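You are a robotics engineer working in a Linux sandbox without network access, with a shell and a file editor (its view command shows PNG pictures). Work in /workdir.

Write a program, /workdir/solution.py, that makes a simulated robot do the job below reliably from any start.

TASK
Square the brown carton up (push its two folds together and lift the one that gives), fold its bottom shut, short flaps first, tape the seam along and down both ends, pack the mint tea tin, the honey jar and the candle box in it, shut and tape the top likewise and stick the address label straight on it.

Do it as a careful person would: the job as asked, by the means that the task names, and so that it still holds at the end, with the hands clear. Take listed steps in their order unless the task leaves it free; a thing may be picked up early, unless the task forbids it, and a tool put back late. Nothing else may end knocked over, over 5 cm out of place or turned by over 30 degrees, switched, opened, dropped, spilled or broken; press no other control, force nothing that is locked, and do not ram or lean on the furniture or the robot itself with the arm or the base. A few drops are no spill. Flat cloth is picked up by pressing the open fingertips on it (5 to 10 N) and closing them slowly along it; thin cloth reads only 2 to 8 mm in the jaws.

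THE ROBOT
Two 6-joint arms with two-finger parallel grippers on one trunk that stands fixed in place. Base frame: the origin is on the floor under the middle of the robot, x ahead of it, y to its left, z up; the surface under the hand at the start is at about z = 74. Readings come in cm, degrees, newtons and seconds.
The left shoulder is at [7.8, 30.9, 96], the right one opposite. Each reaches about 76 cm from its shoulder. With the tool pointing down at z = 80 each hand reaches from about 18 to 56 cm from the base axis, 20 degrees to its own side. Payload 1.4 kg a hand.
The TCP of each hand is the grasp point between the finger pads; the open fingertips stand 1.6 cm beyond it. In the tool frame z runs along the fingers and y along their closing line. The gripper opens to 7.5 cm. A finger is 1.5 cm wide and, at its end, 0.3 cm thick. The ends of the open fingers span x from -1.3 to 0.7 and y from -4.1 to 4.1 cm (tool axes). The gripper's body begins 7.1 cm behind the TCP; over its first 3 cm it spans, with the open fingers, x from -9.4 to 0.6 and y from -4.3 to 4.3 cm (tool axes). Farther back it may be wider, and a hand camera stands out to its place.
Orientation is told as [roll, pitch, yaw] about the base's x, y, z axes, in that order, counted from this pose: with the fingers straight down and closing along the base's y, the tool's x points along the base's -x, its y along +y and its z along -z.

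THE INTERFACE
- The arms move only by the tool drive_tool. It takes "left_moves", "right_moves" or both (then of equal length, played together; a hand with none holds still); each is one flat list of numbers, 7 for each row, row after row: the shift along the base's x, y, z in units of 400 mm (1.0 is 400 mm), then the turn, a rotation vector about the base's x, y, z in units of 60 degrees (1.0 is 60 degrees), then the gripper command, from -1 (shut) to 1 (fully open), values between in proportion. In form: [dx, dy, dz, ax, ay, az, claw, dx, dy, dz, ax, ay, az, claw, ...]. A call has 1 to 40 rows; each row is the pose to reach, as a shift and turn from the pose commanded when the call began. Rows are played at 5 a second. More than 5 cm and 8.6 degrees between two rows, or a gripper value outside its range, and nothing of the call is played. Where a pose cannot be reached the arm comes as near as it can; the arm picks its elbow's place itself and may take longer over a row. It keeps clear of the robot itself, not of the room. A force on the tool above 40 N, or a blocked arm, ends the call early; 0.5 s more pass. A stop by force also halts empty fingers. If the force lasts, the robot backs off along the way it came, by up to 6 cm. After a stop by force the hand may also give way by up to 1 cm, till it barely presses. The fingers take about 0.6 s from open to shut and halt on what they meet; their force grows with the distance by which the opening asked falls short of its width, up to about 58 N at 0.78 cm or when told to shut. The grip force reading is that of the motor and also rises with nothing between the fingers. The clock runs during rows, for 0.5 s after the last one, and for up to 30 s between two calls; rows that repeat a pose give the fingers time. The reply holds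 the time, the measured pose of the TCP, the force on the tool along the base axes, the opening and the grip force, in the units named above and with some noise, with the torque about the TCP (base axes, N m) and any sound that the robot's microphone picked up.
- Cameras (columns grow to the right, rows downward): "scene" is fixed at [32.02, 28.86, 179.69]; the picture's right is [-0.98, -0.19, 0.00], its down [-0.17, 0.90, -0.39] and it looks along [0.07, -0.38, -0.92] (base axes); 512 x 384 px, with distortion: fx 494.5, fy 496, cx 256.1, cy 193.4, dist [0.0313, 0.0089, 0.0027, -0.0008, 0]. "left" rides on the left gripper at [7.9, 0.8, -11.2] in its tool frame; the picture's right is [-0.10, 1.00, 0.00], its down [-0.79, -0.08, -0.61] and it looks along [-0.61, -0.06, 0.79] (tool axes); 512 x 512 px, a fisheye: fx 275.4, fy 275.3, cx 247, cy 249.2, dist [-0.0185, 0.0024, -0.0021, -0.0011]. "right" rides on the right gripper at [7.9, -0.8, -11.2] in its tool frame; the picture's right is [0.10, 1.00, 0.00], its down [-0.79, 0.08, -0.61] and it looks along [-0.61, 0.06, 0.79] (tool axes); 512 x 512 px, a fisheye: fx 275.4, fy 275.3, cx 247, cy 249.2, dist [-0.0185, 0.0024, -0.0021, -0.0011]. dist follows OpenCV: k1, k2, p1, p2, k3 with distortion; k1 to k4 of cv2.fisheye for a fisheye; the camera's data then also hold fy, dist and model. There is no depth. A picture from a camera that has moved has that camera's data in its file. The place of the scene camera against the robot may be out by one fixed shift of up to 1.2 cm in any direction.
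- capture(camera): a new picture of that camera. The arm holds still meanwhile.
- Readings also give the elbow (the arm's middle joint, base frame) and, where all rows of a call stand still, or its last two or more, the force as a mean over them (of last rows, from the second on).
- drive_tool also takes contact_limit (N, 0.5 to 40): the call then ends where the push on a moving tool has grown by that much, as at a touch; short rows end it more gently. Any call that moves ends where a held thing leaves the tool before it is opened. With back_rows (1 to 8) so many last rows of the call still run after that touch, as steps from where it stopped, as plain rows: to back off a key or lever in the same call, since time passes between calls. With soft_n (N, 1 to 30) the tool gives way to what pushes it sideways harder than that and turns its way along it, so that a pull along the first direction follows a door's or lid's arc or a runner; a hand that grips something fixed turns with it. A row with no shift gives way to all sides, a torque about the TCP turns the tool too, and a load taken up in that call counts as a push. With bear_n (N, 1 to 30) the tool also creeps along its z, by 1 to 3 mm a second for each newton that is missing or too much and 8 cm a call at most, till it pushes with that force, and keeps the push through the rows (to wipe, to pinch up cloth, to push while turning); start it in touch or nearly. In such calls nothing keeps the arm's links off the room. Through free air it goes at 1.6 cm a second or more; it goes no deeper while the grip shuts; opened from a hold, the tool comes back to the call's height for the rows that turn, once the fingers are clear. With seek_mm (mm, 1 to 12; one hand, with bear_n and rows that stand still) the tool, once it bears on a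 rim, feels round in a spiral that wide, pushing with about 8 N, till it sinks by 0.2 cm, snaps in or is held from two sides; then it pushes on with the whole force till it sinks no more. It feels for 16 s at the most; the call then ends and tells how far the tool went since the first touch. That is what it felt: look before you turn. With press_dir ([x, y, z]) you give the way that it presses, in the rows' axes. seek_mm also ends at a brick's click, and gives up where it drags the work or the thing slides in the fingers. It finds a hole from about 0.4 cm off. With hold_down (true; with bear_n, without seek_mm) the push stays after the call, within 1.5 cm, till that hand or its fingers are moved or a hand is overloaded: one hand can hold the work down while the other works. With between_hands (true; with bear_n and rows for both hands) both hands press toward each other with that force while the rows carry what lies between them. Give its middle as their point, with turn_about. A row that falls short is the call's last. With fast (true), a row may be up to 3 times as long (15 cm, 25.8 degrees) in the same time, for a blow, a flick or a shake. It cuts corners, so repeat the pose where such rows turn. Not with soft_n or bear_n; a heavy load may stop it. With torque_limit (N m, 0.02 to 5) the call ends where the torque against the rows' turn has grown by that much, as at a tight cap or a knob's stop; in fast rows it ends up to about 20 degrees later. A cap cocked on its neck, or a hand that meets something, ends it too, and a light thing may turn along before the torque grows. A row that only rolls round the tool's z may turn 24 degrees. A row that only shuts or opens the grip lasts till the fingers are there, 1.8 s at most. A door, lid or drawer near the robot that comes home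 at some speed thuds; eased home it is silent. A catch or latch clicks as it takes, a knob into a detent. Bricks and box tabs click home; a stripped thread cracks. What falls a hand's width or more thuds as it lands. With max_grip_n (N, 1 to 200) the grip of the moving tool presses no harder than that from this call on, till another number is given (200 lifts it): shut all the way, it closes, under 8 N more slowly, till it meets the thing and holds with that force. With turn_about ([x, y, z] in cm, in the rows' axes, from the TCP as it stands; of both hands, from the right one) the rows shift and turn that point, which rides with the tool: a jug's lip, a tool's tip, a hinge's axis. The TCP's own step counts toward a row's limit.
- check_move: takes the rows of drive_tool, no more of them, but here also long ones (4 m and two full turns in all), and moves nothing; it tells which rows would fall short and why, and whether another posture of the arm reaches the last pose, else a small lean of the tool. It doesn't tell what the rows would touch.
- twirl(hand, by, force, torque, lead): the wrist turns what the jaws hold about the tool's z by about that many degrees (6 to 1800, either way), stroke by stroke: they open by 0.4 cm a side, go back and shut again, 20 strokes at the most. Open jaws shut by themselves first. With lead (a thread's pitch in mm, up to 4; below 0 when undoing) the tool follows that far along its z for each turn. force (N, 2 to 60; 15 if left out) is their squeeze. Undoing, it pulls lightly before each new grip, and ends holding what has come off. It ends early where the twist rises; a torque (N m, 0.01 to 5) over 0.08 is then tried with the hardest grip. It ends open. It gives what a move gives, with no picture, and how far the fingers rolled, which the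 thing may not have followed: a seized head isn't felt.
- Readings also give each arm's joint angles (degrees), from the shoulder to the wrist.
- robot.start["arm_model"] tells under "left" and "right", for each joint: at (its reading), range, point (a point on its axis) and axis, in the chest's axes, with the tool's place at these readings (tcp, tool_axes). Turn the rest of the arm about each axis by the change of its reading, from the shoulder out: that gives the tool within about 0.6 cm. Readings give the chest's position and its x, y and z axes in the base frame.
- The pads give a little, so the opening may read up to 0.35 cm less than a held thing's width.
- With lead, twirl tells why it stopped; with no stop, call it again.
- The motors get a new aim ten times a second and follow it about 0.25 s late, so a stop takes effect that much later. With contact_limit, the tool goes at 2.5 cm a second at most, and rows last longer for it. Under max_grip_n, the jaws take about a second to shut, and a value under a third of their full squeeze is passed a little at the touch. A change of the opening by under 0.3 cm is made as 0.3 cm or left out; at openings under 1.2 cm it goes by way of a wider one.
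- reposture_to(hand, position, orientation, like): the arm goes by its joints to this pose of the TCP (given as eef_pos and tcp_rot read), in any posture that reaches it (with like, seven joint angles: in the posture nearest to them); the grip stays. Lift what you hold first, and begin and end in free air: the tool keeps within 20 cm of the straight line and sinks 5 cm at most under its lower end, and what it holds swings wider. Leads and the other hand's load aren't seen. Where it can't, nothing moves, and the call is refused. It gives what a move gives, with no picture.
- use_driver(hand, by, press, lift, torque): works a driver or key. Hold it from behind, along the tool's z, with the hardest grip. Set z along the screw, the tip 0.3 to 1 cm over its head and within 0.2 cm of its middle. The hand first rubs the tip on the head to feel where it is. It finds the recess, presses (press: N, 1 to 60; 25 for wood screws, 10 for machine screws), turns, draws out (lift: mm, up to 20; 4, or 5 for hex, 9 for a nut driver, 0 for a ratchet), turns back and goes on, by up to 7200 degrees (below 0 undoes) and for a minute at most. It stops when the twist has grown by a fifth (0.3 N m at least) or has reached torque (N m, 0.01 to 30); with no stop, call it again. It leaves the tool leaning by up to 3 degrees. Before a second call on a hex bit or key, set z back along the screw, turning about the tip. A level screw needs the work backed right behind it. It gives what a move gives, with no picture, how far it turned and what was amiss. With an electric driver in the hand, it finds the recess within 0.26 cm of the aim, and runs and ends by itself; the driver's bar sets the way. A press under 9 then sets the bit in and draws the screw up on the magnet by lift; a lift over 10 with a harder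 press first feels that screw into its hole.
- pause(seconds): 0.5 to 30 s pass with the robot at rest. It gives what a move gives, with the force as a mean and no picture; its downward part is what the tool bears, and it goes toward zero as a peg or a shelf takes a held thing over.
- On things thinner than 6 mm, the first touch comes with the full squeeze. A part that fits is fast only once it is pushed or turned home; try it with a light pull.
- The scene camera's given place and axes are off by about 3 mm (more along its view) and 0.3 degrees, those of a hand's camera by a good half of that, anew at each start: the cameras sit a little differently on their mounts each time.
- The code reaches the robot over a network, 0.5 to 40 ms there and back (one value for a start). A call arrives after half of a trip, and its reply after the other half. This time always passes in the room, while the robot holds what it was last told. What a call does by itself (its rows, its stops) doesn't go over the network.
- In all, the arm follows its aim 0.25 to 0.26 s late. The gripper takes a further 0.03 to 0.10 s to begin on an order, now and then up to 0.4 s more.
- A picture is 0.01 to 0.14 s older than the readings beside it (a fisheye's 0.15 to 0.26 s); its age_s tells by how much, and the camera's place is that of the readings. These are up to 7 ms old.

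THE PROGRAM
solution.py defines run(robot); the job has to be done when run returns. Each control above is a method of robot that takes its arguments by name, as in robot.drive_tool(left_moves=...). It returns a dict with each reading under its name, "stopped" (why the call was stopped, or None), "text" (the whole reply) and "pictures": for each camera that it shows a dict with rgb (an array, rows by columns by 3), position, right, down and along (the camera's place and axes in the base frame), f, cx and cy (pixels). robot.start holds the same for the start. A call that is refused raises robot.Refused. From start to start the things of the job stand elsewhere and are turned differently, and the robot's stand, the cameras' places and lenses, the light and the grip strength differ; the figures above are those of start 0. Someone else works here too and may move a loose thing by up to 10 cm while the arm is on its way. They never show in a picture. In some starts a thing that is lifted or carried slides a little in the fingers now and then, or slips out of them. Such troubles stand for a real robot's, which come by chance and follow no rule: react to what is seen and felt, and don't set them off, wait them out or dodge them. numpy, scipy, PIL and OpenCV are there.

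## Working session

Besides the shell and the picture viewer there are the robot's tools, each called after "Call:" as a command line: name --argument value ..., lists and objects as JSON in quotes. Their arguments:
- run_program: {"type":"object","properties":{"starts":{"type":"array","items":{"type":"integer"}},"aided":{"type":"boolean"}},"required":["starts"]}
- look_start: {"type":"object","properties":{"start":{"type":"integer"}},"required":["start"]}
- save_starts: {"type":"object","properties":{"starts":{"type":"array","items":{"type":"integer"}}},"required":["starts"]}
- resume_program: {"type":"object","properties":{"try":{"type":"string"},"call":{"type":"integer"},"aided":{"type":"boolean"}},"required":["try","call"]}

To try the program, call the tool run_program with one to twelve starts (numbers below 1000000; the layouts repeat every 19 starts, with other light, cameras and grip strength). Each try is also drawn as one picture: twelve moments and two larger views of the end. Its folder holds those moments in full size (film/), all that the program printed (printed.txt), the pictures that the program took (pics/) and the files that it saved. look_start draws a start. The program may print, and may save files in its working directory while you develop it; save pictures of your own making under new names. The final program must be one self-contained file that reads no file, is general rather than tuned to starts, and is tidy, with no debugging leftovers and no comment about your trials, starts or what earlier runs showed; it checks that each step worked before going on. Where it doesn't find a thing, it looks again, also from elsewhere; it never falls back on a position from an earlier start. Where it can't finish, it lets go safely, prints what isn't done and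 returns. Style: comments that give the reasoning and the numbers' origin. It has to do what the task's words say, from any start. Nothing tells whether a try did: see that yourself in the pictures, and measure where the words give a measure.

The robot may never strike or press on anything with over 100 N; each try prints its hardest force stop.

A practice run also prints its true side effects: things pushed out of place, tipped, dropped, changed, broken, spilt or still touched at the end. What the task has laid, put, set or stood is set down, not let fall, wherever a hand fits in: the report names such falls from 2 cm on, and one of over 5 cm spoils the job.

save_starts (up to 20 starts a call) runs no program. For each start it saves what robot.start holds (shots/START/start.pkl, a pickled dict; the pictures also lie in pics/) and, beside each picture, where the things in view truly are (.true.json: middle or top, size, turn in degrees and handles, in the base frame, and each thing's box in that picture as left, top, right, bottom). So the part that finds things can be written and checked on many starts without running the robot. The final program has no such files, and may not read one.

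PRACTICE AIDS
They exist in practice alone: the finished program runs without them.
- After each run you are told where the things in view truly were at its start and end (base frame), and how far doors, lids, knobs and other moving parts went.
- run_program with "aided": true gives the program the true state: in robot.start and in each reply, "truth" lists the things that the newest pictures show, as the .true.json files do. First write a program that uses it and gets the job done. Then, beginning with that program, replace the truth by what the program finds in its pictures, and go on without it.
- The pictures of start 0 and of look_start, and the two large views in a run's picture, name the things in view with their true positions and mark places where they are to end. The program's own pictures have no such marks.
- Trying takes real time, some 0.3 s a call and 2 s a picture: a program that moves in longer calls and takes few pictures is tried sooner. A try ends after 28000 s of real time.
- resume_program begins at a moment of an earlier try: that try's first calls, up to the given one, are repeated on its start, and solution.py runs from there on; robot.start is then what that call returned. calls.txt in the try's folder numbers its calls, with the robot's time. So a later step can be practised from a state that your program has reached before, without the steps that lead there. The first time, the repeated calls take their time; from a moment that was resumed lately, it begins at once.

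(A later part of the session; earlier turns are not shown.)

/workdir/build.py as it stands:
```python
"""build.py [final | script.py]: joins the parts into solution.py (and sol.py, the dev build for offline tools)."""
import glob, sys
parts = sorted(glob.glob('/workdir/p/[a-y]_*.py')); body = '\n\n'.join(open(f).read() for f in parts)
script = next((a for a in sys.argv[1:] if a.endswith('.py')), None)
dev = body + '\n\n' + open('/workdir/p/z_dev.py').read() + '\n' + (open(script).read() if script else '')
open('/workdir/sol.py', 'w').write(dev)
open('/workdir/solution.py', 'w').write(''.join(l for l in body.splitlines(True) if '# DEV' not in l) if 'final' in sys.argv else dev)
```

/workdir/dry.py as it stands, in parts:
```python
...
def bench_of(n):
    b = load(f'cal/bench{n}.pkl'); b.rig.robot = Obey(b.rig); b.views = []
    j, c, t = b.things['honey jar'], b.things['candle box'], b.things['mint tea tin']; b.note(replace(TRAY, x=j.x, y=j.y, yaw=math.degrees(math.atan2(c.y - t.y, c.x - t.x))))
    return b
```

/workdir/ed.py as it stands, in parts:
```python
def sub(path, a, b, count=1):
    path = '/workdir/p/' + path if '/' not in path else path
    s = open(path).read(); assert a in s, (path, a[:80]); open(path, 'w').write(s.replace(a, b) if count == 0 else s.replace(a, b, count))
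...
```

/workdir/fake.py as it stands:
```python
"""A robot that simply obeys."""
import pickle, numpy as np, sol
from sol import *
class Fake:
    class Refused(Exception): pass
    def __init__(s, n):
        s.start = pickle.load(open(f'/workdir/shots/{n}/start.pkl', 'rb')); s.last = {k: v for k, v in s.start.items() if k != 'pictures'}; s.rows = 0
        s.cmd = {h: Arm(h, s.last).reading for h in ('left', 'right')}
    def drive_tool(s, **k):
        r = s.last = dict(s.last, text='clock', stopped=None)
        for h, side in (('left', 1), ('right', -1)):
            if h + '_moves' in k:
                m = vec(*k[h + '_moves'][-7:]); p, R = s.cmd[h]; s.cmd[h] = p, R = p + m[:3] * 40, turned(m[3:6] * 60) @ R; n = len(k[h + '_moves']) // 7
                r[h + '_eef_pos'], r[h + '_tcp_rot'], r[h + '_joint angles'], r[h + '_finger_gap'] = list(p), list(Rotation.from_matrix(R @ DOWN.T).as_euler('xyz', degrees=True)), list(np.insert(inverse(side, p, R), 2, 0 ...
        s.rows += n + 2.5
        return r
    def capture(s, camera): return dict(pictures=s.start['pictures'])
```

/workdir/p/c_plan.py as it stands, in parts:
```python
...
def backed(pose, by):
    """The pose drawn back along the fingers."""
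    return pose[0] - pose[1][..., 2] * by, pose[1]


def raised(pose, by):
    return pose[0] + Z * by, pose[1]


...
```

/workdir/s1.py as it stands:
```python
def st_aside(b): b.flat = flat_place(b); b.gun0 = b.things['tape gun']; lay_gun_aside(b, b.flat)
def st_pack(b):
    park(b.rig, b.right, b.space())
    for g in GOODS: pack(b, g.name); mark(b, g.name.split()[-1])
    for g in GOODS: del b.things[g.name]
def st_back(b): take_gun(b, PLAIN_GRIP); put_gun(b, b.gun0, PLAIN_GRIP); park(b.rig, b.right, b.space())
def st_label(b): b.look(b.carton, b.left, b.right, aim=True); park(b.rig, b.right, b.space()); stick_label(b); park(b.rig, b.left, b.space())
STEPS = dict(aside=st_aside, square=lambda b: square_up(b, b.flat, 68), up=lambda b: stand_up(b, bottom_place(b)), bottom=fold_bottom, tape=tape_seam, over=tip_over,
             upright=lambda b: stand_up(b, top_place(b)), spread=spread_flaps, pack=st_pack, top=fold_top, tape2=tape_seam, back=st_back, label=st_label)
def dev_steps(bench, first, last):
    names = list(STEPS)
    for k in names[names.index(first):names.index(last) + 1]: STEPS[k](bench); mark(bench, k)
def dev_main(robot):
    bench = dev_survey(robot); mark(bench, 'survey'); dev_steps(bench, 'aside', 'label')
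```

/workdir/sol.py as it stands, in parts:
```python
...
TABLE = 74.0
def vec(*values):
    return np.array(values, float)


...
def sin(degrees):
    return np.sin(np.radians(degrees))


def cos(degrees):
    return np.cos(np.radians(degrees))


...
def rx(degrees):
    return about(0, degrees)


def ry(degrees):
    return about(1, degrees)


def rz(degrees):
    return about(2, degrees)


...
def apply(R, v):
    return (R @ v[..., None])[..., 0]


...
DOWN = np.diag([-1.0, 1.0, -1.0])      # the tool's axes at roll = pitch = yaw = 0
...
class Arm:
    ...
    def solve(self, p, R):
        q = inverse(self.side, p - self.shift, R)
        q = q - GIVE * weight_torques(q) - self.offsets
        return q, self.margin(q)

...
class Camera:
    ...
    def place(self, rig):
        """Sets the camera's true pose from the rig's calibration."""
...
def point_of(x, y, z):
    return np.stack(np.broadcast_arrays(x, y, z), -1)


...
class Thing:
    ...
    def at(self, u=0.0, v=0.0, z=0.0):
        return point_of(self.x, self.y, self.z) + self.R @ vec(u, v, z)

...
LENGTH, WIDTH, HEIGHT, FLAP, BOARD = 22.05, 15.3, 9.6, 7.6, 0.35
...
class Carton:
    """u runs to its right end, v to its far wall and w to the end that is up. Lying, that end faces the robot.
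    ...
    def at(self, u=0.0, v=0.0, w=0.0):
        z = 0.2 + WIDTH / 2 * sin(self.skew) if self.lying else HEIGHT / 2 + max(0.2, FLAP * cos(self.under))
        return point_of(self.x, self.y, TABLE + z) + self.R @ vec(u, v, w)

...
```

```bash
cd /workdir; cat p/l_pack.py p/m_label.py p/n_run.py p/z_dev.py dry.py t2.py; cat p/d_calib.py
```

```text
# ---------------------------------------------------------------- packing

GOODS = (TIN, JAR, CANDLES)
TRAY_FLOOR, CARTON_FLOOR = 0.6, 0.75      # above the table
# For each good: its size, the turn after which it looks the same, and the ranges of u and v for its middle in the carton.
# The right end stays free, so that the flap there can be bent in far enough to stay down.
PACKING = {TIN.name: ((5, 5, 6.8), 90, (-7.6, -7), (2.8, 4)), JAR.name: ((5, 5, 6.4), 1, (-7.5, -5.5), (-4, -2.8)),
           CANDLES.name: ((9, 4.6, 5), 180, (-0.3, 1.8), (-4, 4))}


def plan_packing(bench, arm, good):
    """The grip, in the good's frame, and the tool's pose and the good's place as it is set down in the carton."""
    size, period, u_range, v_range = PACKING[good.name]
    size, carton = vec(*size), bench.carton
    gap, space = size[1] + 1, bench.space(good.name).beside(bench.rig.other(arm))
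    shell = grid([-1, 0, 1], [-1, 0, 1], [0.3, 0.65, 1]) * size * (0.5, 0.5, 1) * ((0.8, 0.8, 1) if period == 1 else 1)

    def poses(x):
        """x: the grip's turn, lean, depth and offset; the good's turn in the carton, its two tilts and its place."""
        turn, lean, depth, offset, final, tilt_u, tilt_v, u, v = x.T
        G = rz(np.round(turn / period) * period) @ ry(lean) @ DOWN
        g = point_of(offset, 0, size[2] - depth) - G @ TIP
        final = np.round(final / min(period, 90)) * min(period, 90)
        R = carton.R @ rx(tilt_u) @ ry(tilt_v) @ rz(final)
        foot = carton.at() + point_of(u, v, 0) @ carton.R.T
        foot[:, 2] = TABLE + CARTON_FLOOR - (grid([-1, 1], [-1, 1], [0]) * size / 2 @ R.transpose(0, 2, 1))[..., 2].min(1)
        return (g, G), (foot, R), final

    def cost(x):
        (g, G), (foot, R), _ = poses(x)
        points = foot[:, None] + shell @ R.transpose(0, 2, 1)
        total = (x[:, 1] / 50) ** 2 + 2 * (2.2 - x[:, 2]) + (x[:, 3] / 2) ** 2 + (x[:, 5] ** 2 + x[:, 6] ** 2) / 100
        total += 9 * np.maximum(((points - carton.at()) @ carton.R[:, 0]).max(1) - 4, 0) ** 2
        take, leave = (good.at(0, 0, TRAY_FLOOR) + g @ good.R.T, good.R @ G), (foot + apply(R, g), R @ G)
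        total += sum(strain(arm.solve(*pose)[1]) for pose in (take, raised(take, 7), leave, raised(leave, 4))) / 2
        best = np.argsort(total)[:300]
        total[best] += 9 * np.maximum(1.2 - box_distance(points[best], space.things).min(1), 0) ** 2 - 999
        for pose in (leave, raised(leave, 3), take):
            total = posture_cost(arm, *pose, gap, space, total, room=1.5, keep=200)
        return total + 999

    slack = (size[0] - 5) / 2
    x, least = search(cost, (-180, -45, 1.3, -slack, -180, -15, -15, u_range[0], v_range[0]),
                      (180, 45, 2.2, slack, 180, 15, 15, u_range[1], v_range[1]), 8000, 6)
    cost(x[None]); print('  pack', good.name, arm.name, x, '%.0f' % least)  # DEV
    if least > 60:
        raise Trouble(f'the {arm.name} hand cannot set the {good.name} into the carton')
    (g, G), (foot, R), final = poses(x[None])
    place = replace(good, x=foot[0, 0], y=foot[0, 1], yaw=carton.yaw + final[0], z=TABLE + CARTON_FLOOR - TRAY_FLOOR)
    return (g[0] + TRAY_FLOOR * Z, G[0]), (foot[0] + R[0] @ g[0], R[0] @ G[0]), place


def way_out(bench, arm, pose, up, gap, name):
    """Poses from a set-down to above the flaps. The higher the hand is, the more it may swing. up: of the good, in the tool frame."""
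    rng, stages, space = np.random.default_rng(0), [], bench.space(name).beside(bench.rig.other(arm))
    for height in range(3, 19, 3):
        swing = rng.random((400, 1)) * ((height - 3) / 15) ** 0.7
        rotations = turned(rng.normal(0, 30, (400, 3)) * swing) @ pose[1]
        positions = pose[0] + Z * height + rng.normal(0, (4, 4, 0), (400, 3)) * swing
        stages.append((positions, rotations, 10 * (1 - (rotations @ up)[:, 2]), space))
    return thread(arm, stages, gap, 6, 200)[0]


def pack(bench, name):
    rig, arm = bench.rig, bench.left
    size = vec(*PACKING[name][0])
    gap, plan = size[1] + 1, []

    def hover(good):
        plan[:] = plan_packing(bench, arm, good)
        return {arm: (good.at(*plan[0][0]) + 7 * Z, good.R @ plan[0][1])}

    good = bench.approach(name, hover, gap=gap + 1)
    (g, G), leave, place = plan
    rig.move(arm, (good.at(*g) + 3 * Z, good.R @ G), step=1.5)
    rig.settle(arm)
    rig.shift(arm, -3 * Z, step=0.8, hold=1)
    rig.jaws(arm, 0, max_grip_n=20)
    if abs(arm.gap - size[1]) > 0.45:
        raise Trouble(f'the fingers missed the {name}')
    rig.shift(arm, 7 * Z, step=1.5)
    filling = grid([-1, 1], [-1, 1], [0, 0.5, 1]) * (size - 2) * (0.5, 0.5, 1) + (1 + TRAY_FLOOR) * Z
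    arm.held, arm.load = balls((filling - g) @ G, 1.15), (2, vec(0, 0, 3))
    way = way_out(bench, arm, leave, G[2], gap, name)
    travel(rig, arm, way[-1], bench.space(name), upright=G[2])
    rig.settle(arm)
    rig.move(arm, *way[::-1], step=1.2)
    rig.settle(arm)
    rig.move(arm, leave, step=0.5, hold=2)
    arm.let_go()
    rig.jaws(arm, gap)
    rig.move(arm, *way, step=1.5, hold=2)
    bench.look(place, arm, least=0.2)
# ---------------------------------------------------------------- the label

LABEL_LENGTH, LABEL_HEIGHT = 11.4, 7.5


def label_pose(point, yaw, pitch, x):
    """The fingertips at this point, one above and one under a label that runs along yaw. x: turn in its plane, and a half turn."""
    return tip_at(point, rz(yaw) @ ry(pitch) @ rz(x[..., 0]) @ rx(180 * (x[..., 1] > 0)) @ frame(X, Y))


def stick_label(bench):
    """Peels the label off by its free end, rolls it onto the top from the far end on, and presses it down."""
    rig, carton, plan = bench.rig, bench.carton, []
    top, reach = HEIGHT / 2 + BOARD, LABEL_LENGTH - 1.4

    def laying(yaw, angle, x):
        """The label hangs about 12 degrees below the fingers' line. It lies on the near flap, as the leaflet shows it."""
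        end = carton.at(0, -2.8, top) + rz(yaw) @ X * LABEL_LENGTH / 2
        return label_pose(end + rz(yaw) @ ry(angle) @ X * -reach, yaw, 36, x)

    def taking(label, x, back=0, up=0):
        return label_pose(label.at(1.2 - LABEL_LENGTH / 2 - back, 0, LABEL_HEIGHT + up), label.yaw, x[..., 2], x)

    def hover(label):
        options = []
        for arm, yaw in ((bench.left, carton.yaw), (bench.right, carton.yaw + 180)):
            space = bench.space(LABEL.name, 'carton').plus(work=label.boxes() + carton.boxes()).beside(rig.other(arm))

            def cost(x):
                total = (x[:, 0] / 25) ** 2 + ((x[:, 2] - 12) / 8) ** 2 + 3 * (arm is bench.right)
                for pose in (taking(label, x), taking(label, x, 4), taking(label, x, 10, 6), laying(yaw, 48, x), laying(yaw, 9, x)):
                    total = posture_cost(arm, *pose, 1.5, space, total, room=1, keep=100)
                return total

            x, least = search(cost, (-45, -1, 8), (45, 1, 32), 400, 2)
            cost(x[None]); print('  label', arm.name, x, '%.0f' % least)  # DEV
            options.append((least, arm, yaw, x))
        plan[:] = least, arm, yaw, x = min(options, key=lambda option: option[0])
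        if least > 100:
            raise Trouble('no hand can bring the label to the carton')
        return {arm: taking(label, x, 4)}

    label = bench.approach(LABEL.name, hover, gap=2.2)
    _, arm, yaw, x = plan
    rig.move(arm, taking(label, x, 3.5))
    rig.settle(arm)
    rig.move(arm, taking(label, x), step=0.6, steer=[arm])
    rig.jaws(arm, 0, max_grip_n=15)
    rig.move(arm, taking(label, x, 3, 1.5), taking(label, x, 10, 6))
    # The label's far end, hanging down.
    p, R = laying(yaw, 48, x)
    arm.held = balls((carton.at(0, -2.8, top) + grid([LABEL_LENGTH / 2], [-3, 3], [0]) @ rz(-yaw) - p) @ R, 1)
    travel(rig, arm, raised((p, R), 4), bench.space())
    rig.settle(arm)
    rig.move(arm, *[laying(yaw, angle, x) for angle in np.linspace(48, 4.5, 12)], step=0.7)
    arm.let_go()
    rig.jaws(arm, 1.2)
    for back, up in ((1.5, 0.3), (2.5, 0.5), (3, 4)):
        rig.shift(arm, rz(yaw) @ vec(-back, 0, up))
    # The open fingers press on both its halves at once.
    across = carton.R @ np.array([ry(lean) @ rz(flip) @ DOWN for lean, flip in grid(range(-50, 51, 5), (0, 180))])
    space = bench.space('carton').plus(work=carton.boxes())
    spots = np.linspace(4.4, -4.4, 5) * (1 if yaw == carton.yaw else -1)
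    pose = plan_tips(rig, {arm: lambda u: carton.at(u, -2.8, top)}, spots[::4], lambda *_: space, {arm: lambda _: across}, 3.5)[arm]
    travel(rig, arm, raised(pose(spots[0]), 3), bench.space(), gap=3.5)
    for u in spots:
        rig.move(arm, raised(pose(u), 1.5), pose(u), *[(*pose(u), -Z * push) for push in (5, 10, 10, 10, 10, 3)], raised(pose(u), 1.5))
    rig.shift(arm, 4 * Z)
# ---------------------------------------------------------------- the job

def bottom_place(bench):
    # Behind the carton there has to be room for it to be tipped over.
    behind = np.vstack([balls(grid([-11, -4, 4, 11], [14], [0.1]), 2), balls(grid([-11, -4, 4, 11], [19], [13]), 2)])
    return work_place(bench, Carton(0, 0, 0), (38, -18, -72), behind)


def top_place(bench):
    # The flaps are spread over the goods' heads, but must leave the hand a way to them.
    return work_place(bench, Carton(0, 0, 0, under=90), (39, -14, -72), balls(rectangle(0, 0, 8, LENGTH + 10, WIDTH + 10, 4)[:, 0], 3))
# ---------------------------------------------------------------- DEV ONLY
import pickle, sys, time, contextlib, traceback, os
np.set_printoptions(precision=1, suppress=True, linewidth=200)
class Dev:
    n = 0; truth = {}; fresh = {}; pics = []; calls = 0
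def note_truth(reply):
    Dev.fresh = {t['name'].replace('brown carton ', ''): t for t in reply.get('truth', [])}; Dev.truth.update(Dev.fresh)
def fmt(v, d=1): return ' '.join(f'{x:.{d}f}' for x in v)
def flaps_text():
    T = Dev.fresh; sh = lambda k: ''.join(w[0].upper() if w == 'back' else w[0] for w in k.split()[:2])
    out = [f"{sh(k)}={t['now']:.0f}" for k, t in sorted(T.items(), key=lambda k: k[0].split()[1:]) if 'now' in t and 'flap' in k and abs(t['now']) > 1.5 and not ('bottom' in k and abs(t['now'] - 90) < 0.5)]
    for k in ('left wall', 'right wall', 'back wall'):
        if k in T: out.append('th=%.0f' % (T[k]['now'] if k[0] != 'b' else 180 - T[k]['now'])); break
    if 'brown carton' in T: t = T['brown carton']; out.append(f"{fmt(t['centre'])} y{t['yaw']:.0f} t{t['tilt']}")
    return ' '.join(out)
class Spy:
    def __init__(s, robot): s.r = robot; s.start = robot.start; s.Refused = robot.Refused; note_truth(robot.start)
    def __getattr__(s, k):
        def call(**kw):
            r = getattr(s.r, k)(**kw); Dev.n += 1; note_truth(r); Dev.reply = r; return r
        return call
_drive, _capture = Rig.drive, Rig.capture
def drive(self, part, options):
    try: _drive(self, part, options)
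    finally:
        extra = [l for l in Dev.reply['text'].split('\n') if not l.startswith(('clock', 'left_', 'right_', 'chest', 'left joints', 'right joints'))]
        print(f'[{Dev.n}]', ' | '.join(f"{a.name[0]} {fmt(a.goal[0] + a.goal[1] @ TIP)} e {fmt(a.lag)} F {fmt(Dev.reply[a.name + '_force'], 0)}" + (f' gap {a.gap}' if abs(a.gap - a.grip) > 0.15 else '') for a in part[0]), '|', flaps_text(), *(['!!', Dev.reply['stopped'], *extra] if extra or Dev.reply['stopped'] else []))
def capture(self, name):
    c = _capture(self, name); c.truth = dict(Dev.truth); c.fresh = set(Dev.fresh); c.n = Dev.n; Dev.pics.append(c); return c
Rig.drive, Rig.capture = drive, capture
class Pickler(pickle.Pickler):
    def persistent_id(s, o):
        if isinstance(o, Spy): return 'robot'
        if isinstance(o, type) and o.__name__ in globals() and globals()[o.__name__] is o and o.__module__ == __name__: return 'class:' + o.__name__
def save(obj, path):
    with open(path, 'wb') as f: Pickler(f).dump(obj)
def load(path, robot=None):
    with open(path, 'rb') as f:
        u = pickle.Unpickler(f); u.persistent_load = lambda k: robot if k == 'robot' else globals()[k[6:]]; return u.load()
TRUE = {'mint tea tin': ('mint tea tin', 0, 90), 'honey jar': ('honey jar', 0, 1e-3), 'candle box': ('candle box', 0, 180), 'tray': ('gift tray', 0, 180), 'label': ('address label', 90, 360), 'tape gun': ('red tape gun', 0, 360)}
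def true_carton(T):
    for a, b in (('left wall', 'right wall'), ('brown carton', 'back wall')):
        if a in T and b in T and 'brown carton' in T: return (vec(*T[a]['centre']) + T[b]['centre']) / 2, T['brown carton']['yaw']
def error_of(t, T):
    if t.name == 'carton':
        c = true_carton(T)
        if c: return vec(*(t.at() - c[0]), wrap(t.yaw - c[1], 180))
    elif t.name in TRUE and TRUE[t.name][0] in T:
        k, dy, period = TRUE[t.name]; return vec(t.x - T[k]['centre'][0], t.y - T[k]['centre'][1], 0, wrap(t.yaw - T[k]['yaw'] - dy, period))
def report(bench, model, found, score):
    e = error_of(found, Dev.truth); g = getattr(bench, 'gauge', 0)
    print('  LOOK', found.name, fmt((found.x, found.y, found.yaw)), ('skew %.0f' % found.skew if found.name == 'carton' else ''), 'moved', fmt((found.x - model.x, found.y - model.y, found.yaw - model.yaw)), 'score %.2f' % score, 'err', '?' if e is None else fmt(e - g))
    for c in Dev.pics[-len(bench.views):]: c.found = found
def mark(bench, name):
    views, bench.views = bench.views, []; save((bench, Dev.n, Dev.truth), f'state_{name}.pkl'); bench.views = views
    print('MARK', name, 'call', Dev.n, 'cpu %.0f' % time.process_time(), 'clock', Dev.reply.get('clock') if isinstance(Dev.reply, dict) else '')
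def dev_survey(robot):
    rig = Rig(robot); cameras = calibration_views(rig); fit_rig(rig, cameras); bench = Bench(rig)
    bench.find_all(cameras + bench.survey_pictures())
    E = {k: error_of(t, Dev.truth) for k, t in bench.things.items()}; E = {k: e for k, e in E.items() if e is not None}
    bench.gauge = np.median(list(E.values()), 0) * (1, 1, 0, 0) if E else 0
    print('gauge', bench.gauge, *[f'| {k[:3]} {fmt(e - bench.gauge)}' for k, e in E.items()])
    return bench
def run(robot):
    t = time.time()
    with open('out.txt', 'w', buffering=1) as f, contextlib.redirect_stdout(f):
        try: dev_main(Spy(robot))
        except Exception: traceback.print_exc(file=f); sys.stderr.write('EXC\n')
    save(Dev.pics, 'pics.pkl'); print('wall', round(time.time() - t), 'cpu', round(time.process_time()))
"""dry runs: a robot that obeys and eyes that see what is expected"""
from plot import *
import sol, io, contextlib
from fake import Fake
class Obey(Fake):
    def __init__(s, rig):
        s.start = {}; s.rows = 0; s.cmd = {a.name: a.command for a in rig.arms}; s.last = {}; s.rig = rig
        for a in rig.arms:
            s.last.update({a.name + '_force': [0, 0, 0], a.name + '_finger_gap': a.gap})
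    def drive_tool(s, **k):
        for a in s.rig.arms: k.setdefault(a.name + '_moves', [0] * 6 + [a.grip / 3.75 - 1])
        r = Fake.drive_tool(s, **k)
        for a in s.rig.arms:
            if a.grip == 0: r[a.name + '_finger_gap'] = s.width(a, k)
        return r
    def width(s, a, k):
        if 'max_grip_n' in k: s.__dict__[a.name] = {200: 2.17, 25: 0.3, 20: 4.8, 15: 0.05}[k['max_grip_n']]
        elif a.gap > 2.5 and not len(a.held): s.__dict__[a.name] = 0
        return s.__dict__.get(a.name, 0)
def look(self, model, *arms, aim=False, **k):
    if aim:
        for a in arms: self.view(a, model.at(), self.space(model.name).plus(model.boxes()), Z + 0.5 * Y * a.side)
    return self.note(model)
Bench.look = look; Rig.capture = lambda s, n: None; Rig.settle = lambda s, a: None; Rig.drive = sol._drive; Arm.lead = lambda s, q, h, p: 0 * q
def bench_of(n):
    b = load(f'cal/bench{n}.pkl'); b.rig.robot = Obey(b.rig); b.views = []
    j, c, t = b.things['honey jar'], b.things['candle box'], b.things['mint tea tin']; b.note(replace(TRAY, x=j.x, y=j.y, yaw=math.degrees(math.atan2(c.y - t.y, c.x - t.x))))
    return b
from dry import *
import copy, re, traceback
sol.flaps_text = lambda: ''; sol.flap_angle = lambda v, c, n, a, b: (getattr(c, n), 1); Obey.pause = lambda s, **k: None
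ims = []; V = '-v' in sys.argv; last = next((a for a in sys.argv[1:] if a in STEPS), 'label')
for n in [int(a) for a in sys.argv[1:] if a.isdigit()]:
    b = bench_of(n); t0 = time.process_time(); b0 = copy.copy(b); b0.things = dict(b.things); shown = []; out = io.StringIO()
    def mk(b, k):
        print('MARK', k, '%.0f' % (time.process_time() - t0))
        if k in ('aside', 'up', 'upright'): shown.append(([b.things['tape gun'], b.flat] if k == 'aside' else [b.carton], {'aside': (255, 0, 0), 'up': (0, 0, 255), 'upright': (0, 140, 0)}[k]))
    sol.mark = mk
    with contextlib.redirect_stdout(out):
        try: dev_steps(b, 'aside', last)
        except Trouble as e: print('!!', e, [f.name for f in traceback.extract_tb(e.__traceback__)][2:])
    L = out.getvalue().splitlines()
    if V: print('\n'.join(l for l in L if 'FLAPS' not in l and 'roller' not in l))
    else:
        s = ''; cur = {}
        for l in L:
            if l.startswith('  tips'): w = l.split(); cur[w[1]] = w[3]
            elif l.startswith('  place'): s += ' @' + ','.join(x.split('.')[0] for x in l.split()[-5:-2]) + '(%.0f)' % float(l.split()[-1])
            elif re.search(r' (pinch|pack|label) .*\] ', l): s += ' ' + l.split()[-1]
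            elif l.startswith('MARK'): s += (' ' + '/'.join(cur.values()) if cur else '') + ' ' + l.split()[1][:4] + '|'; cur = {}
            elif l.startswith('!!'): s += ' ' + l
        print(n, '%.0fs' % (time.process_time() - t0), s, flush=True)
    ims.append(plan_view(b0, shown, 2))
show(ims, 4)
# ---------------------------------------------------------------- calibration

# Before anything has been seen: nothing on the table is over 8 cm high, except for the leaflet on its stand at the back.
UNSEEN = Space(BODY + [box((60, 0, TABLE), (90, 200, 16)), box((62, -17, 87.3), (1, 66, 32.8), ry(36))])


def calibration_postures(arm, count):
    """Postures that spread all joints over the range that the job uses, with the camera toward the back of the table."""
    q = np.random.default_rng(1).uniform((-25, -20, 45, -40, 35, -105), (65, 60, 140, 75, 145, 105), (12000, 6))
    p, R = forward(arm.side, q)
    inside = (abs(p - vec(38, 15 * arm.side, 96)) < vec(14, 40, 8)).all(1) & (R[:, 2, 2] < -0.2)
    facing = dot(R @ vec(-0.35, 0, 0.94), unit(vec(60, -15, 80) - p - R @ EYE)) > 0.72
    q = q[inside & facing]
    left = list(q[clearance(arm, q, 0, UNSEEN) > 4.5][:count])
    order = [arm.aim]
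    while left:
        order.append(left.pop(int(np.argmin([abs(posture - order[-1]).max() for posture in left]))))
    return order[1:]


def matched_rays(views):
    """SIFT matches between all pairs of views: both views' numbers, and both rays in their cameras' axes."""
    found = []
    for view in views:
        sift = cv2.SIFT_create(1200, contrastThreshold=0.02, enable_precise_upscale=True)
        points, looks = sift.detectAndCompute(cv2.cvtColor(view.rgb, cv2.COLOR_RGB2GRAY), view.mask)
        found.append((view.rays(np.array([point.pt for point in points])), np.sqrt(looks / looks.sum(1, keepdims=True))))
    rows = []
    for i, (rays_i, looks_i) in enumerate(found):
        for j, (rays_j, looks_j) in enumerate(found[:i]):
            alike = looks_i @ looks_j.T
            own, partner = np.arange(len(alike)), alike.argmax(1)
            best, mutual = alike[own, partner], alike.argmax(0)[partner] == own
            alike[own, partner] = 0
            good = mutual & (1 - best < 0.6 * (1 - alike.max(1)))
            if good.sum() >= 8:
                rows.append(np.c_[np.tile((i, j), (good.sum(), 1)), rays_i[good], rays_j[partner[good]]])
    rows = np.vstack(rows)
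    rows = rows[::max(1, len(rows) // 10000)]
    return rows[:, 0].astype(int), rows[:, 1].astype(int), rows[:, 2:5], rows[:, 5:]


def ray_misses(views, matches):
    """By how many pixels each pair of rays misses, and the point where they come closest."""
    i, j, a, b = matches
    places, axes = np.array([view.p for view in views]), np.array([view.R for view in views])
    a, b, baseline = apply(axes[i], a), apply(axes[j], b), places[j] - places[i]
    plane_a, plane_b, across = np.cross(baseline, a), np.cross(baseline, b), np.cross(a, b)
    miss = 275 * dot(plane_a, b) / np.sqrt(dot(plane_a, plane_a) + dot(plane_b, plane_b) + 1e-6)
    return miss, places[i] + a * (dot(plane_b, across) / (dot(across, across) + 1e-9))[:, None]


def fit_rig(rig, views):
    """Sets the joints' zeros, the arms' shifts and the cameras' mounts so that matching rays meet.

    Returns the matched points in space.
    """
    matches = matched_rays(views)
    # Spread of each unknown beforehand, after what the robot's description says: first the scene camera, then each arm.
    spread = np.r_[[0.8] * 3, [0.3] * 3, np.tile([6] * 6 + [3] * 3 + [0.15] * 3 + [0.2] * 3, 2)]

    def misses(x):
        rig.scene_shift, rig.scene_turn = x[:3], turned(x[3:6])
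        for arm, own in zip(rig.arms, x[6:].reshape(2, -1)):
            arm.offsets, arm.shift, arm.eye_shift, arm.eye_turn = own[:6], own[6:9], own[9:12], turned(own[12:])
        for view in views:
            view.place(rig)
        return ray_misses(views, matches)

    x = np.zeros(len(spread))
    for scale in np.repeat((30, 15, 8, 4, 2, 1, 0.7, 0.7), 2):      # pixels beyond which a match counts less and less
        miss = misses(x)[0]
        weight = 0.3 / scale / (1 + (miss / scale) ** 2)
        slopes = np.array([(misses(x + d)[0] - miss) * 1000 * weight for d in np.eye(len(x)) / 1000])
        x = x - np.linalg.solve(slopes @ slopes.T + np.diag(spread ** -2), slopes @ (miss * weight) + x / spread ** 2)
    miss, points = misses(x)
    if (abs(miss) < 2).mean() < 0.4:
        raise Trouble('the cameras do not agree with one another')
    return points[abs(miss) < 1]


def calibration_views(rig, count=16):
    for arm in rig.arms:
        park(rig, arm, UNSEEN)
    views = [rig.capture('scene')]
    for arm in rig.arms:
        for q in calibration_postures(arm, count):
            # Three rows at rest, because a hand camera's picture is up to a quarter of a second old.
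            travel(rig, arm, arm.pose_at(q), UNSEEN, hold=3)
            views.append(rig.capture(arm.name))
        park(rig, arm, UNSEEN)
    return views
```

```bash
cd /workdir; cat ed.py data.py plot.py last.sh short.sh | head -80; python3 - <<'E'
from ed import *
sub('p/n_run.py','(38, -18, -72)','(33, -17, -70)')
E
python3 build.py s1.py; (timeout 550 python3 t2.py 0 1 2 3 upright > a.txt 2>&1 &  timeout 550 python3 t2.py 4 5 6 7 upright > b.txt 2>&1; wait); cat a.txt b.txt
```

```text
def sub(path, a, b, count=1):
    path = '/workdir/p/' + path if '/' not in path else path
    s = open(path).read(); assert a in s, (path, a[:80]); open(path, 'w').write(s.replace(a, b) if count == 0 else s.replace(a, b, count))
def cut(path, start, end, new):
    """replaces from the start marker up to (not including) the end marker; end None: to the file's end"""
    path = '/workdir/p/' + path; s = open(path).read(); i = s.index(start); j = len(s) if end is None else s.index(end, i + 1)
    open(path, 'w').write(s[:i] + new + s[j:])
from sol import *
import glob, json
def rundir(n): return f'/workdir/runs/{79 if n < 10 else 80:03d}_start{n}'
def calib(n): return load(f'/workdir/cal/{n}.pkl')
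def show(ims, cols, path='v/a.png', scale=1):
    ims = [np.clip(i, 0, 255).astype(np.uint8) for i in ims]; ims = [np.dstack([i] * 3) if i.ndim == 2 else i for i in ims]
    h, w = max(i.shape[0] for i in ims), max(i.shape[1] for i in ims); rows = -(-len(ims) // cols); out = np.zeros((rows * h, cols * w, 3), np.uint8)
    for k, i in enumerate(ims): out[k // cols * h:k // cols * h + i.shape[0], k % cols * w:k % cols * w + i.shape[1]] = i
    if scale != 1: out = cv2.resize(out, None, fx=scale, fy=scale, interpolation=cv2.INTER_AREA if scale < 1 else cv2.INTER_CUBIC)
    cv2.imwrite(path, out[..., ::-1])
from statics import *
def plan_view(b, extra=(), s=3):
    im = np.full((70 * s, 140 * s, 3), 40, np.uint8); im[cv2.resize(b.bare, None, fx=s, fy=s) > 0.5] = (200, 170, 120)
    def draw(boxes, col):
        for c, R, h in boxes:
            P = c + grid(*[(-1, 1)] * 3) * h @ R.T; cv2.polylines(im, [cv2.convexHull(np.int32((P[:, 1::-1] - (-90, 10)) * s))], True, col)
    draw(boxes_of(b.things.values()), (0, 0, 0))
    for things, col in extra: draw(boxes_of(things), col)
    return np.ascontiguousarray(im[::-1, ::-1])
if __name__ == '__main__':
    ims = []
    for n in range(19): im = plan_view(load(f'cal/bench{n}.pkl'), s=2); cv2.putText(im, str(n), (2, 14), 0, 0.5, (255, 255, 0)); ims.append(im)
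    show(ims, 4)
#!/bin/bash
# last.sh [cols scale]: print the newest run's log and make a montage of its pictures
R=$(ls -d /workdir/runs/* | tail -1); echo $R; cut -c1-${W:-230} $R/out.txt | tail -${N:-60}
F=$(ls $R/pics/*.png | grep -v /000_); [ -n "$F" ] && python3 /workdir/mont.py /workdir/v/a.png ${1:-4} ${2:-0.75} $(echo "$F" | tail -${K:-12})
#!/bin/bash
# one line for each call of the newest run
R=$(ls -d /workdir/runs/* | tail -1); python3 - $R <<'PY'
import sys,re
out=[]
for l in open(sys.argv[1]+'/out.txt'):
    l=l.rstrip(); m=re.match(r'\[(\d+)\]',l)
    l=re.sub(r' r -?\d+ -?\d+ -?\d+ F',' F',l); l=re.sub(r'(lb|rb|fb|Bb)=9\d ','',l)
    if out and (l.startswith('     ') or (m and out[-1].startswith(m.group(0)))): out[-1]+=' | '+l[len(m.group(0)) if m else 0:].strip()
    else: out.append(l)
import os
print('\n'.join(l[:220] for l in out[-int(os.environ.get('N',50)):]))
PY
0 11s  @40,-30,-89(2) @42,-64,19(2) asid| 9/13 squa| @35,-17,-73(1) 33 2010 up| 14/11 bott| 263 tape| !! the right arm cannot reach [ 53. -11.  89.] ['tip_over', 'plan_tips', 'thread']
1 11s  @38,-28,-91(1) @41,-65,17(5) asid| 56/19 squa| @33,-16,-67(0) 27 1017 up| 6/6 bott| 81 tape| !! the right arm cannot reach [51. -9. 94.] ['tip_over', 'move', 'follow']
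2 2s  @39,-25,-91(2) @44,-60,31(4) asid| 10/28 squa| @33,-16,-68(0) 55 1022 !! the left arm cannot reach [ 39. -12. 102.] ['<lambda>', 'stand_up', 'move', 'follow']
3 2s  @40,-25,-95(1) @35,-58,8(4) asid| 8/17 squa| @33,-16,-68(0) 17 1009 !! the left arm cannot reach [ 39. -13. 103.] ['<lambda>', 'stand_up', 'move', 'follow']
4 11s  @38,-32,-87(3) @37,-66,32(6) asid| 11/17 squa| @34,-19,-73(1) 51 250 up| 4/2 bott| 200 tape| !! the right arm cannot reach [ 53. -13.  94.] ['tip_over', 'move', 'follow']
5 12s  @43,-20,-78(0) @37,-53,17(3) asid| 7/14 squa| @34,-17,-70(0) 40 2017 up| 3/3 bott| 180 tape| !! the right arm cannot reach [ 52. -10.  89.] ['tip_over', 'plan_tips', 'thread']
6 13s  @42,-32,-89(3) @37,-65,19(6) asid| 9/19 squa| @35,-17,-68(1) 20 1099 up| 6/8 bott| 146 tape| !! the right arm cannot reach [52. -9. 89.] ['tip_over', 'plan_tips', 'thread']
7 13s  @36,-32,-86(4) @42,-66,23(11) asid| 13/24 squa| @32,-18,-74(2) 46 30 up| 6/9 bott| 237 tape| !! the right arm cannot reach [ 51. -13.  95.] ['tip_over', 'move', 'follow']
```

```bash
cd /workdir; python3 t2.py 1 up -v | tail -5; cat > t4.py <<'E'
from dry import *
b = bench_of(1)
def pinch(lying, place, x, share):
    turn = 90 * share
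    centre = lying.at() * (1 - share) + place.at() * share
    centre[2] = TABLE + (lying.at()[2] - TABLE) * cos(turn) + (place.at()[2] - TABLE) * sin(turn)
    R = rz(lying.yaw * (1 - share) + place.yaw * share) @ rx(90 - turn)
    flap = R @ rx(-x[..., 2] * (1 - share))
    return (centre + R @ vec(0, WIDTH / 2, HEIGHT / 2) + apply(flap, point_of(x[..., 0], 0, FLAP - x[..., 4])), flap @ ry(x[..., 1]) @ rz(180 * (x[..., 3] > 0)) @ DOWN)
ly = Carton(38, -22, -91, lying=True); pl = Carton(33, -16, -67)
for arm in b.rig.arms:
  print(arm.offsets)
  for flip in (-1, 1):
    for gam in (-25, 0, 25):
        x = vec(0, gam, 20, flip, 3)
        print(arm.name, flip, gam, *[arm.solve(*raised(backed(pinch(ly, pl, x, s), bk), up))[0].round().astype(int) for s, up, bk in ((0,0,6),(0.5,4,0),(1,4,0),(1,0,5.5))])
E
python3 t4.py
```

```text
MARK square 1
  place carton 33.8 -16.9 -67.6 cost 0.3
      m 34 c 0.5      m 32 c 0.5      m 46 c 7.6      m 9 c 11.7      m 10 c 11.4      m 24 c 1.1      m 22 c 7.8  pinch left [ -3.4 -30.6  12.3  -0.8   3.1] 27
      m 10 c 0.8      m 16 c 4.7      m 41 c 13.3      m 18 c 12.7      m 1 c 12.9      m 11 c 2.8      m -1 c 7.7  pinch right [-2.7  7.6 30.7  0.5  2.2] 1017
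MARK up 2
[-0.   0.3  0.2  1.5 -0.7  0.9]
left -1 -25 [ 89  38  98 -15 147 -53] [ 69  56  13  73 117 -27] [ 51  58  13  81  84 -15] [ 51  56  13  83  84 -16]
left -1 0 [ 89  78  13  81 161  -6] [ 71  61  13  97 125 -11] [ 53  63  13 101  91 -15] [ 53  62  13 102  91 -15]
left -1 25 [ 86  84  13 129 153  42] [ 70  67  13 121 126   6] [ 55  69  13 119  96 -12] [ 55  69  13 119  96 -12]
left 1 -25 [ 83  27 122 -32 142 122] [ 65  27  71  44 114 149] [ 49  30  71  53  83 162] [ 48  24  76  53  83 161]
left 1 0 [ 89  48  70  53 161 173] [ 69  57  13 100 125 167] [ 51  59  13 105  91 163] [ 51  58  13 106  91 163]
left 1 25 [  89   82   13  134  151 -134] [  71   62   13  127  126 -173] [ 53  64  13 125  97 166] [ 54  64  13 125  96 167]
[ 0.2  0.4 -0.4  4.   1.9  0.6]
right -1 -25 [  87    3  151   75  148 -133] [ 34 -20 113  59 125 113] [ 32  23  72  85 113  99] [ 35  25  67  89 113 103]
right -1 0 [ 88 -64 171  66 158 176] [ 13 -27 119  47  89  91] [20 20 76 79 88 87] [20 21 72 83 88 87]
right -1 25 [-56 -64 176  37  18  36] [ -5 -19 120  47  55  74] [10 24 79 79 64 75] [ 6 26 74 83 64 71]
right 1 -25 [ 79  16 134  67 154  34] [ 48  -5 107  61 129 -50] [ 43  29  72  84 112 -68] [ 46  32  65  89 111 -65]
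right 1 0 [ 88 -23 161  37 158  -2] [ 37 -21 116  48 103 -69] [ 34  22  74  80  88 -80] [ 34  23  69  83  88 -80]
right 1 25 [  82 -115  175   56  141  -57] [ 17 -27 119  46  67 -85] [ 22  20  75  80  63 -91] [ 18  22  71  84  63 -95]
```

```bash
cd /workdir; cat lg.sh; ls runs | tr '\n' ' '; grep -l "pinch" runs/*/solution.py 2>/dev/null | head -30; ls runs/066*; 
```

```text
#!/bin/bash
# lg.sh RUNDIR: compact old-style log
python3 - $1 <<'PY'
import sys,re
out=[]
for l in open(sys.argv[1]+'/out.txt'):
    l=l.rstrip(); m=re.match(r'\[(\d+)\]',l)
    l=re.sub(r' r -?\d+ -?\d+ -?\d+ F',' F',l); l=re.sub(r"(lb|rb|fb|Bb|lt|rt|ft|Bt)=-?\d ",'',l); l=re.sub(r"(rw|Bw)=\d+ |\('red.*",'',l)
    if out and (l.startswith('     ') or (m and out[-1].startswith(m.group(0)))): out[-1]+=' | '+l[len(m.group(0)) if m else 0:].strip()
    else: out.append(l)
print('\n'.join(l[:200] for l in out))
PY
002_start18 003_start18 004_start18 004_start37 005_start18 006_start18 007_start18 008_start18 009_start18 010_start18 011_start18 012_start18 013_start18 014_start18 015_start18 016_start18 017_start18 018_start18 019_start18 020_start18 021_start18 022_start18 023_start18 024_start18 025_start18 026_start18 027_start18 028_start18 029_start18 030_start18 031_start18 032_start18 033_start18 034_start18 035_start18 036_start18 037_start18 038_start18 039_start18 040_start18 041_start18 042_start18 043_start18 044_start18 045_start18 046_start18 047_start18 048_start18 049_start18 049_start27 049_start3 050_start18 051_start18 052_start18 053_start18 054_start18 055_start18 056_start18 057_start18 058_start18 059_start18 060_start18 061_start18 062_start18 063_start18 064_start18 065_start18 066_start18 067_start18 068_start18 069_start18 070_start18 071_start18 072_start18 073_start18 074_start18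 075_start18 076_start18 077_start18 078_start1 078_start12 078_start18 078_start7 079_start0 079_start1 079_start2 079_start3 079_start4 079_start5 079_start6 079_start7 079_start8 079_start9 080_start10 080_start11 080_start12 080_start13 080_start14 080_start15 080_start16 080_start17 080_start18 calls.txt
film
film.png
log.pkl
out.txt
pics
pics.pkl
printed.txt
solution.py
state_end.pkl
```

```bash
cd /workdir; for r in 053 054 055 056 057 058 059 060 061 062 063 064 065 066 067 068; do echo $r $(grep -m1 -o 'resumed.*\|from call.*' runs/${r}_start18/calls.txt) $(wc -l < runs/${r}_start18/out.txt) $(tail -25 runs/${r}_start18/solution.py | grep -o 'def [a-z_]*' | tr '\n' ' '); done; ./lg.sh runs/066_start18 | cut -c1-170 | head -30
```

```text
053 75 def run
054 26 def run
055 114 def run
056 114 def run
057 155 def run
058 121 def run
059 81 def run
060 55 def run
061 61 def run
062 21 def run
063 29 def run
064 22 def run
065 28 def run
066 23 def run
067 10 def run
068 22 def run
[203]  r 49.8 -19.5 95.7 e 0.2 0.2 0.4 F -0 0 -2 | fb=90 rb=94 Bb=90 lb=98 th=88 [43.0, -13.7, 89.5] -91.0 180
(np.float64(11.388275134989385), 0, -1, 20, np.float64(9.388275134989385))
[204] via1 r 27.8 -13.7 93.3 e -0.2 -0.4 -0.4 F -1 3 -1
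[205]  r 34.4 -13.9 90.9 e -0.3 -0.1 -0.1 F -2 1 1
[206]  r 34.4 -13.9 90.9 e -0.0 0.1 0.6 F 0 -0 1 gap 0.3 | fb=90 lb=97 rb=94 Bb=90 ft=-14 th=88 [43.7, -13.6, 89.7] -92.0 177
[207]  r 46.2 -11.4 93.1 e 0.0 0.3 -0.4 F -5 -4 -4 gap 0.3 | fb=90 lb=96 rb=93 Bb=90 th=88 [45.5, -10.5, 80.8] -70.0 91
[208]  r 46.2 -11.4 88.0 e 0.1 0.3 2.5 F 2 3 16 gap 0.3 | fb=90 lb=96 rb=93 Bb=90 th=88 [45.3, -10.9, 79.0] -70.0 86
[209]  r 46.2 -11.4 88.0 e -0.2 -0.1 -0.5 F -0 0 0
[210]  r 46.2 -11.4 95.0 e 0.5 0.3 -0.2 F -6 -3 -3 | fb=90 lb=96 rb=93 Bb=90 th=88 [45.2, -10.9, 79.0] -70.0 90
[211] via0 r 25.0 -40.0 100.0 e -0.4 0.3 0.1 F 3 -1 2 | rb=93 th=88 [45.2, -10.9, 79.0] -70.0 90
{'name': 'mint tea tin', 'centre': [31.5, 24.4, 78.0], 'size': [5.0, 5.0, 6.8], 'yaw': -90.0, 'tilt': 0, 'foot_top_z': [74.6, 81.4]}
{'name': 'honey jar', 'centre': [31.5, 17.0, 77.8], 'size': [5.0, 5.0, 6.4], 'yaw': -90.0, 'tilt': 0, 'foot_top_z': [74.6, 81.0]}
{'name': 'candle box', 'centre': [31.5, 9.6, 77.1], 'size': [9.0, 4.6, 5.0], 'yaw': 0.0, 'tilt': 0, 'foot_top_z': [74.6, 79.6]}
{'name': 'address label', 'centre': [49.4, 17.0, 81.5], 'size': [7.6, 11.4, 0.0], 'yaw': -90.0, 'tilt': 0, 'foot_top_z': [81.4, 81.6]}
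{'name': 'label feeder', 'centre': [52.0, 17.0, 77.7], 'size': [12.0, 11.8, 7.5], 'yaw': -90.0, 'tilt': 0, 'foot_top_z': [74.0, 81.5]}
{'name': 'brown carton inside', 'top': [38.0, -13.6, 74.8], 'size': [20.8, 13.8], 'yaw': -70.0}
MARK end call 212
```

```bash
cd /workdir; ./lg.sh runs/065_start18 | cut -c1-170 | head -22; tail -22 runs/065_start18/solution.py
```

```text
[189]  r 29.3 -14.1 96.9 e 0.4 0.7 0.3 F -0 -1 -2
[[-0.02 -1.   -0.05]
 [-0.77 -0.02  0.64]
 [-0.64  0.05 -0.77]] 21.507057227452947 3.4446624755859374
[190] via1 r 41.5 -16.0 95.3 e -0.7 -0.5 -0.2 F 0 1 1
[191]  r 41.5 -16.0 92.5 e -0.2 0.0 0.6 F 1 -2 7
[192]  r 41.5 -16.0 92.3 e -0.2 0.0 0.6 F 2 -2 12 | Bb=90 rb=95 fb=90 lb=99 th=88 [27.3, -13.4, 86.4] -94.0 90
[193]  r 42.7 -16.0 92.4 e -0.6 -0.0 0.6 F -7 -1 6 | Bb=90 rb=95 fb=90 lb=99 th=88 [27.9, -13.5, 86.7] -94.0 91
[194]  r 43.9 -16.1 92.3 e -0.6 0.1 0.7 F -5 -2 6 | Bb=90 rb=95 fb=90 lb=99 th=88 [28.7, -13.5, 87.6] -94.0 95
[195]  r 45.1 -16.2 92.2 e -0.1 0.1 0.8 F -5 -2 5 | Bb=90 rb=95 fb=90 lb=99 th=88 [30.0, -13.6, 88.8] -94.0 100
[196]  r 46.3 -16.3 92.0 e 0.1 0.1 0.9 F -5 -2 6 | Bb=90 rb=95 fb=90 lb=99 th=88 [31.1, -13.7, 89.7] -94.0 104
[197]  r 47.4 -16.4 91.7 e 0.4 0.2 0.9 F -4 -1 4 | Bb=90 rb=95 fb=90 lb=99 th=88 [32.5, -13.8, 90.6] -94.0 109
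[198]  r 48.6 -16.5 91.4 e 0.6 0.2 0.9 F -4 -1 4 | Bb=90 rb=95 fb=90 lb=99 th=88 [33.7, -13.8, 91.4] -94.0 113
[199]  r 49.7 -16.5 90.9 e 0.7 0.2 1.0 F -5 0 3 | Bb=90 rb=95 fb=90 lb=99 th=88 [34.9, -13.9, 91.9] -94.0 117
[200]  r 50.8 -16.6 90.4 e -0.8 -0.0 -0.6 F -8 -0 -2 | Bb=90 rb=95 fb=90 lb=99 th=88 [33.9, -14.6, 93.2] -85.0 130
[201]  r 51.9 -16.7 89.8 e -0.7 0.1 -0.5 F -7 -0 -2 | Bb=90 rb=94 fb=90 lb=98 th=88 [37.7, -14.2, 93.6] -85.0 141
[202]  r 52.9 -16.8 89.1 e -1.1 0.2 -0.4 F -6 -1 0 | fb=90 rb=94 Bb=90 lb=98 th=88 [43.0, -13.7, 89.5] -91.0 180
import sys; sys.path.insert(0, '/workdir/src')
def run(robot):
    import exp, time, contextlib, traceback
    t = time.time()
    with open('out.txt', 'w', buffering=1) as f, contextlib.redirect_stdout(f):
        try: exp.run(robot)
        except Exception: traceback.print_exc(file=f); sys.stderr.write('EXC\n')
    print('wall', round(time.time() - t))
```

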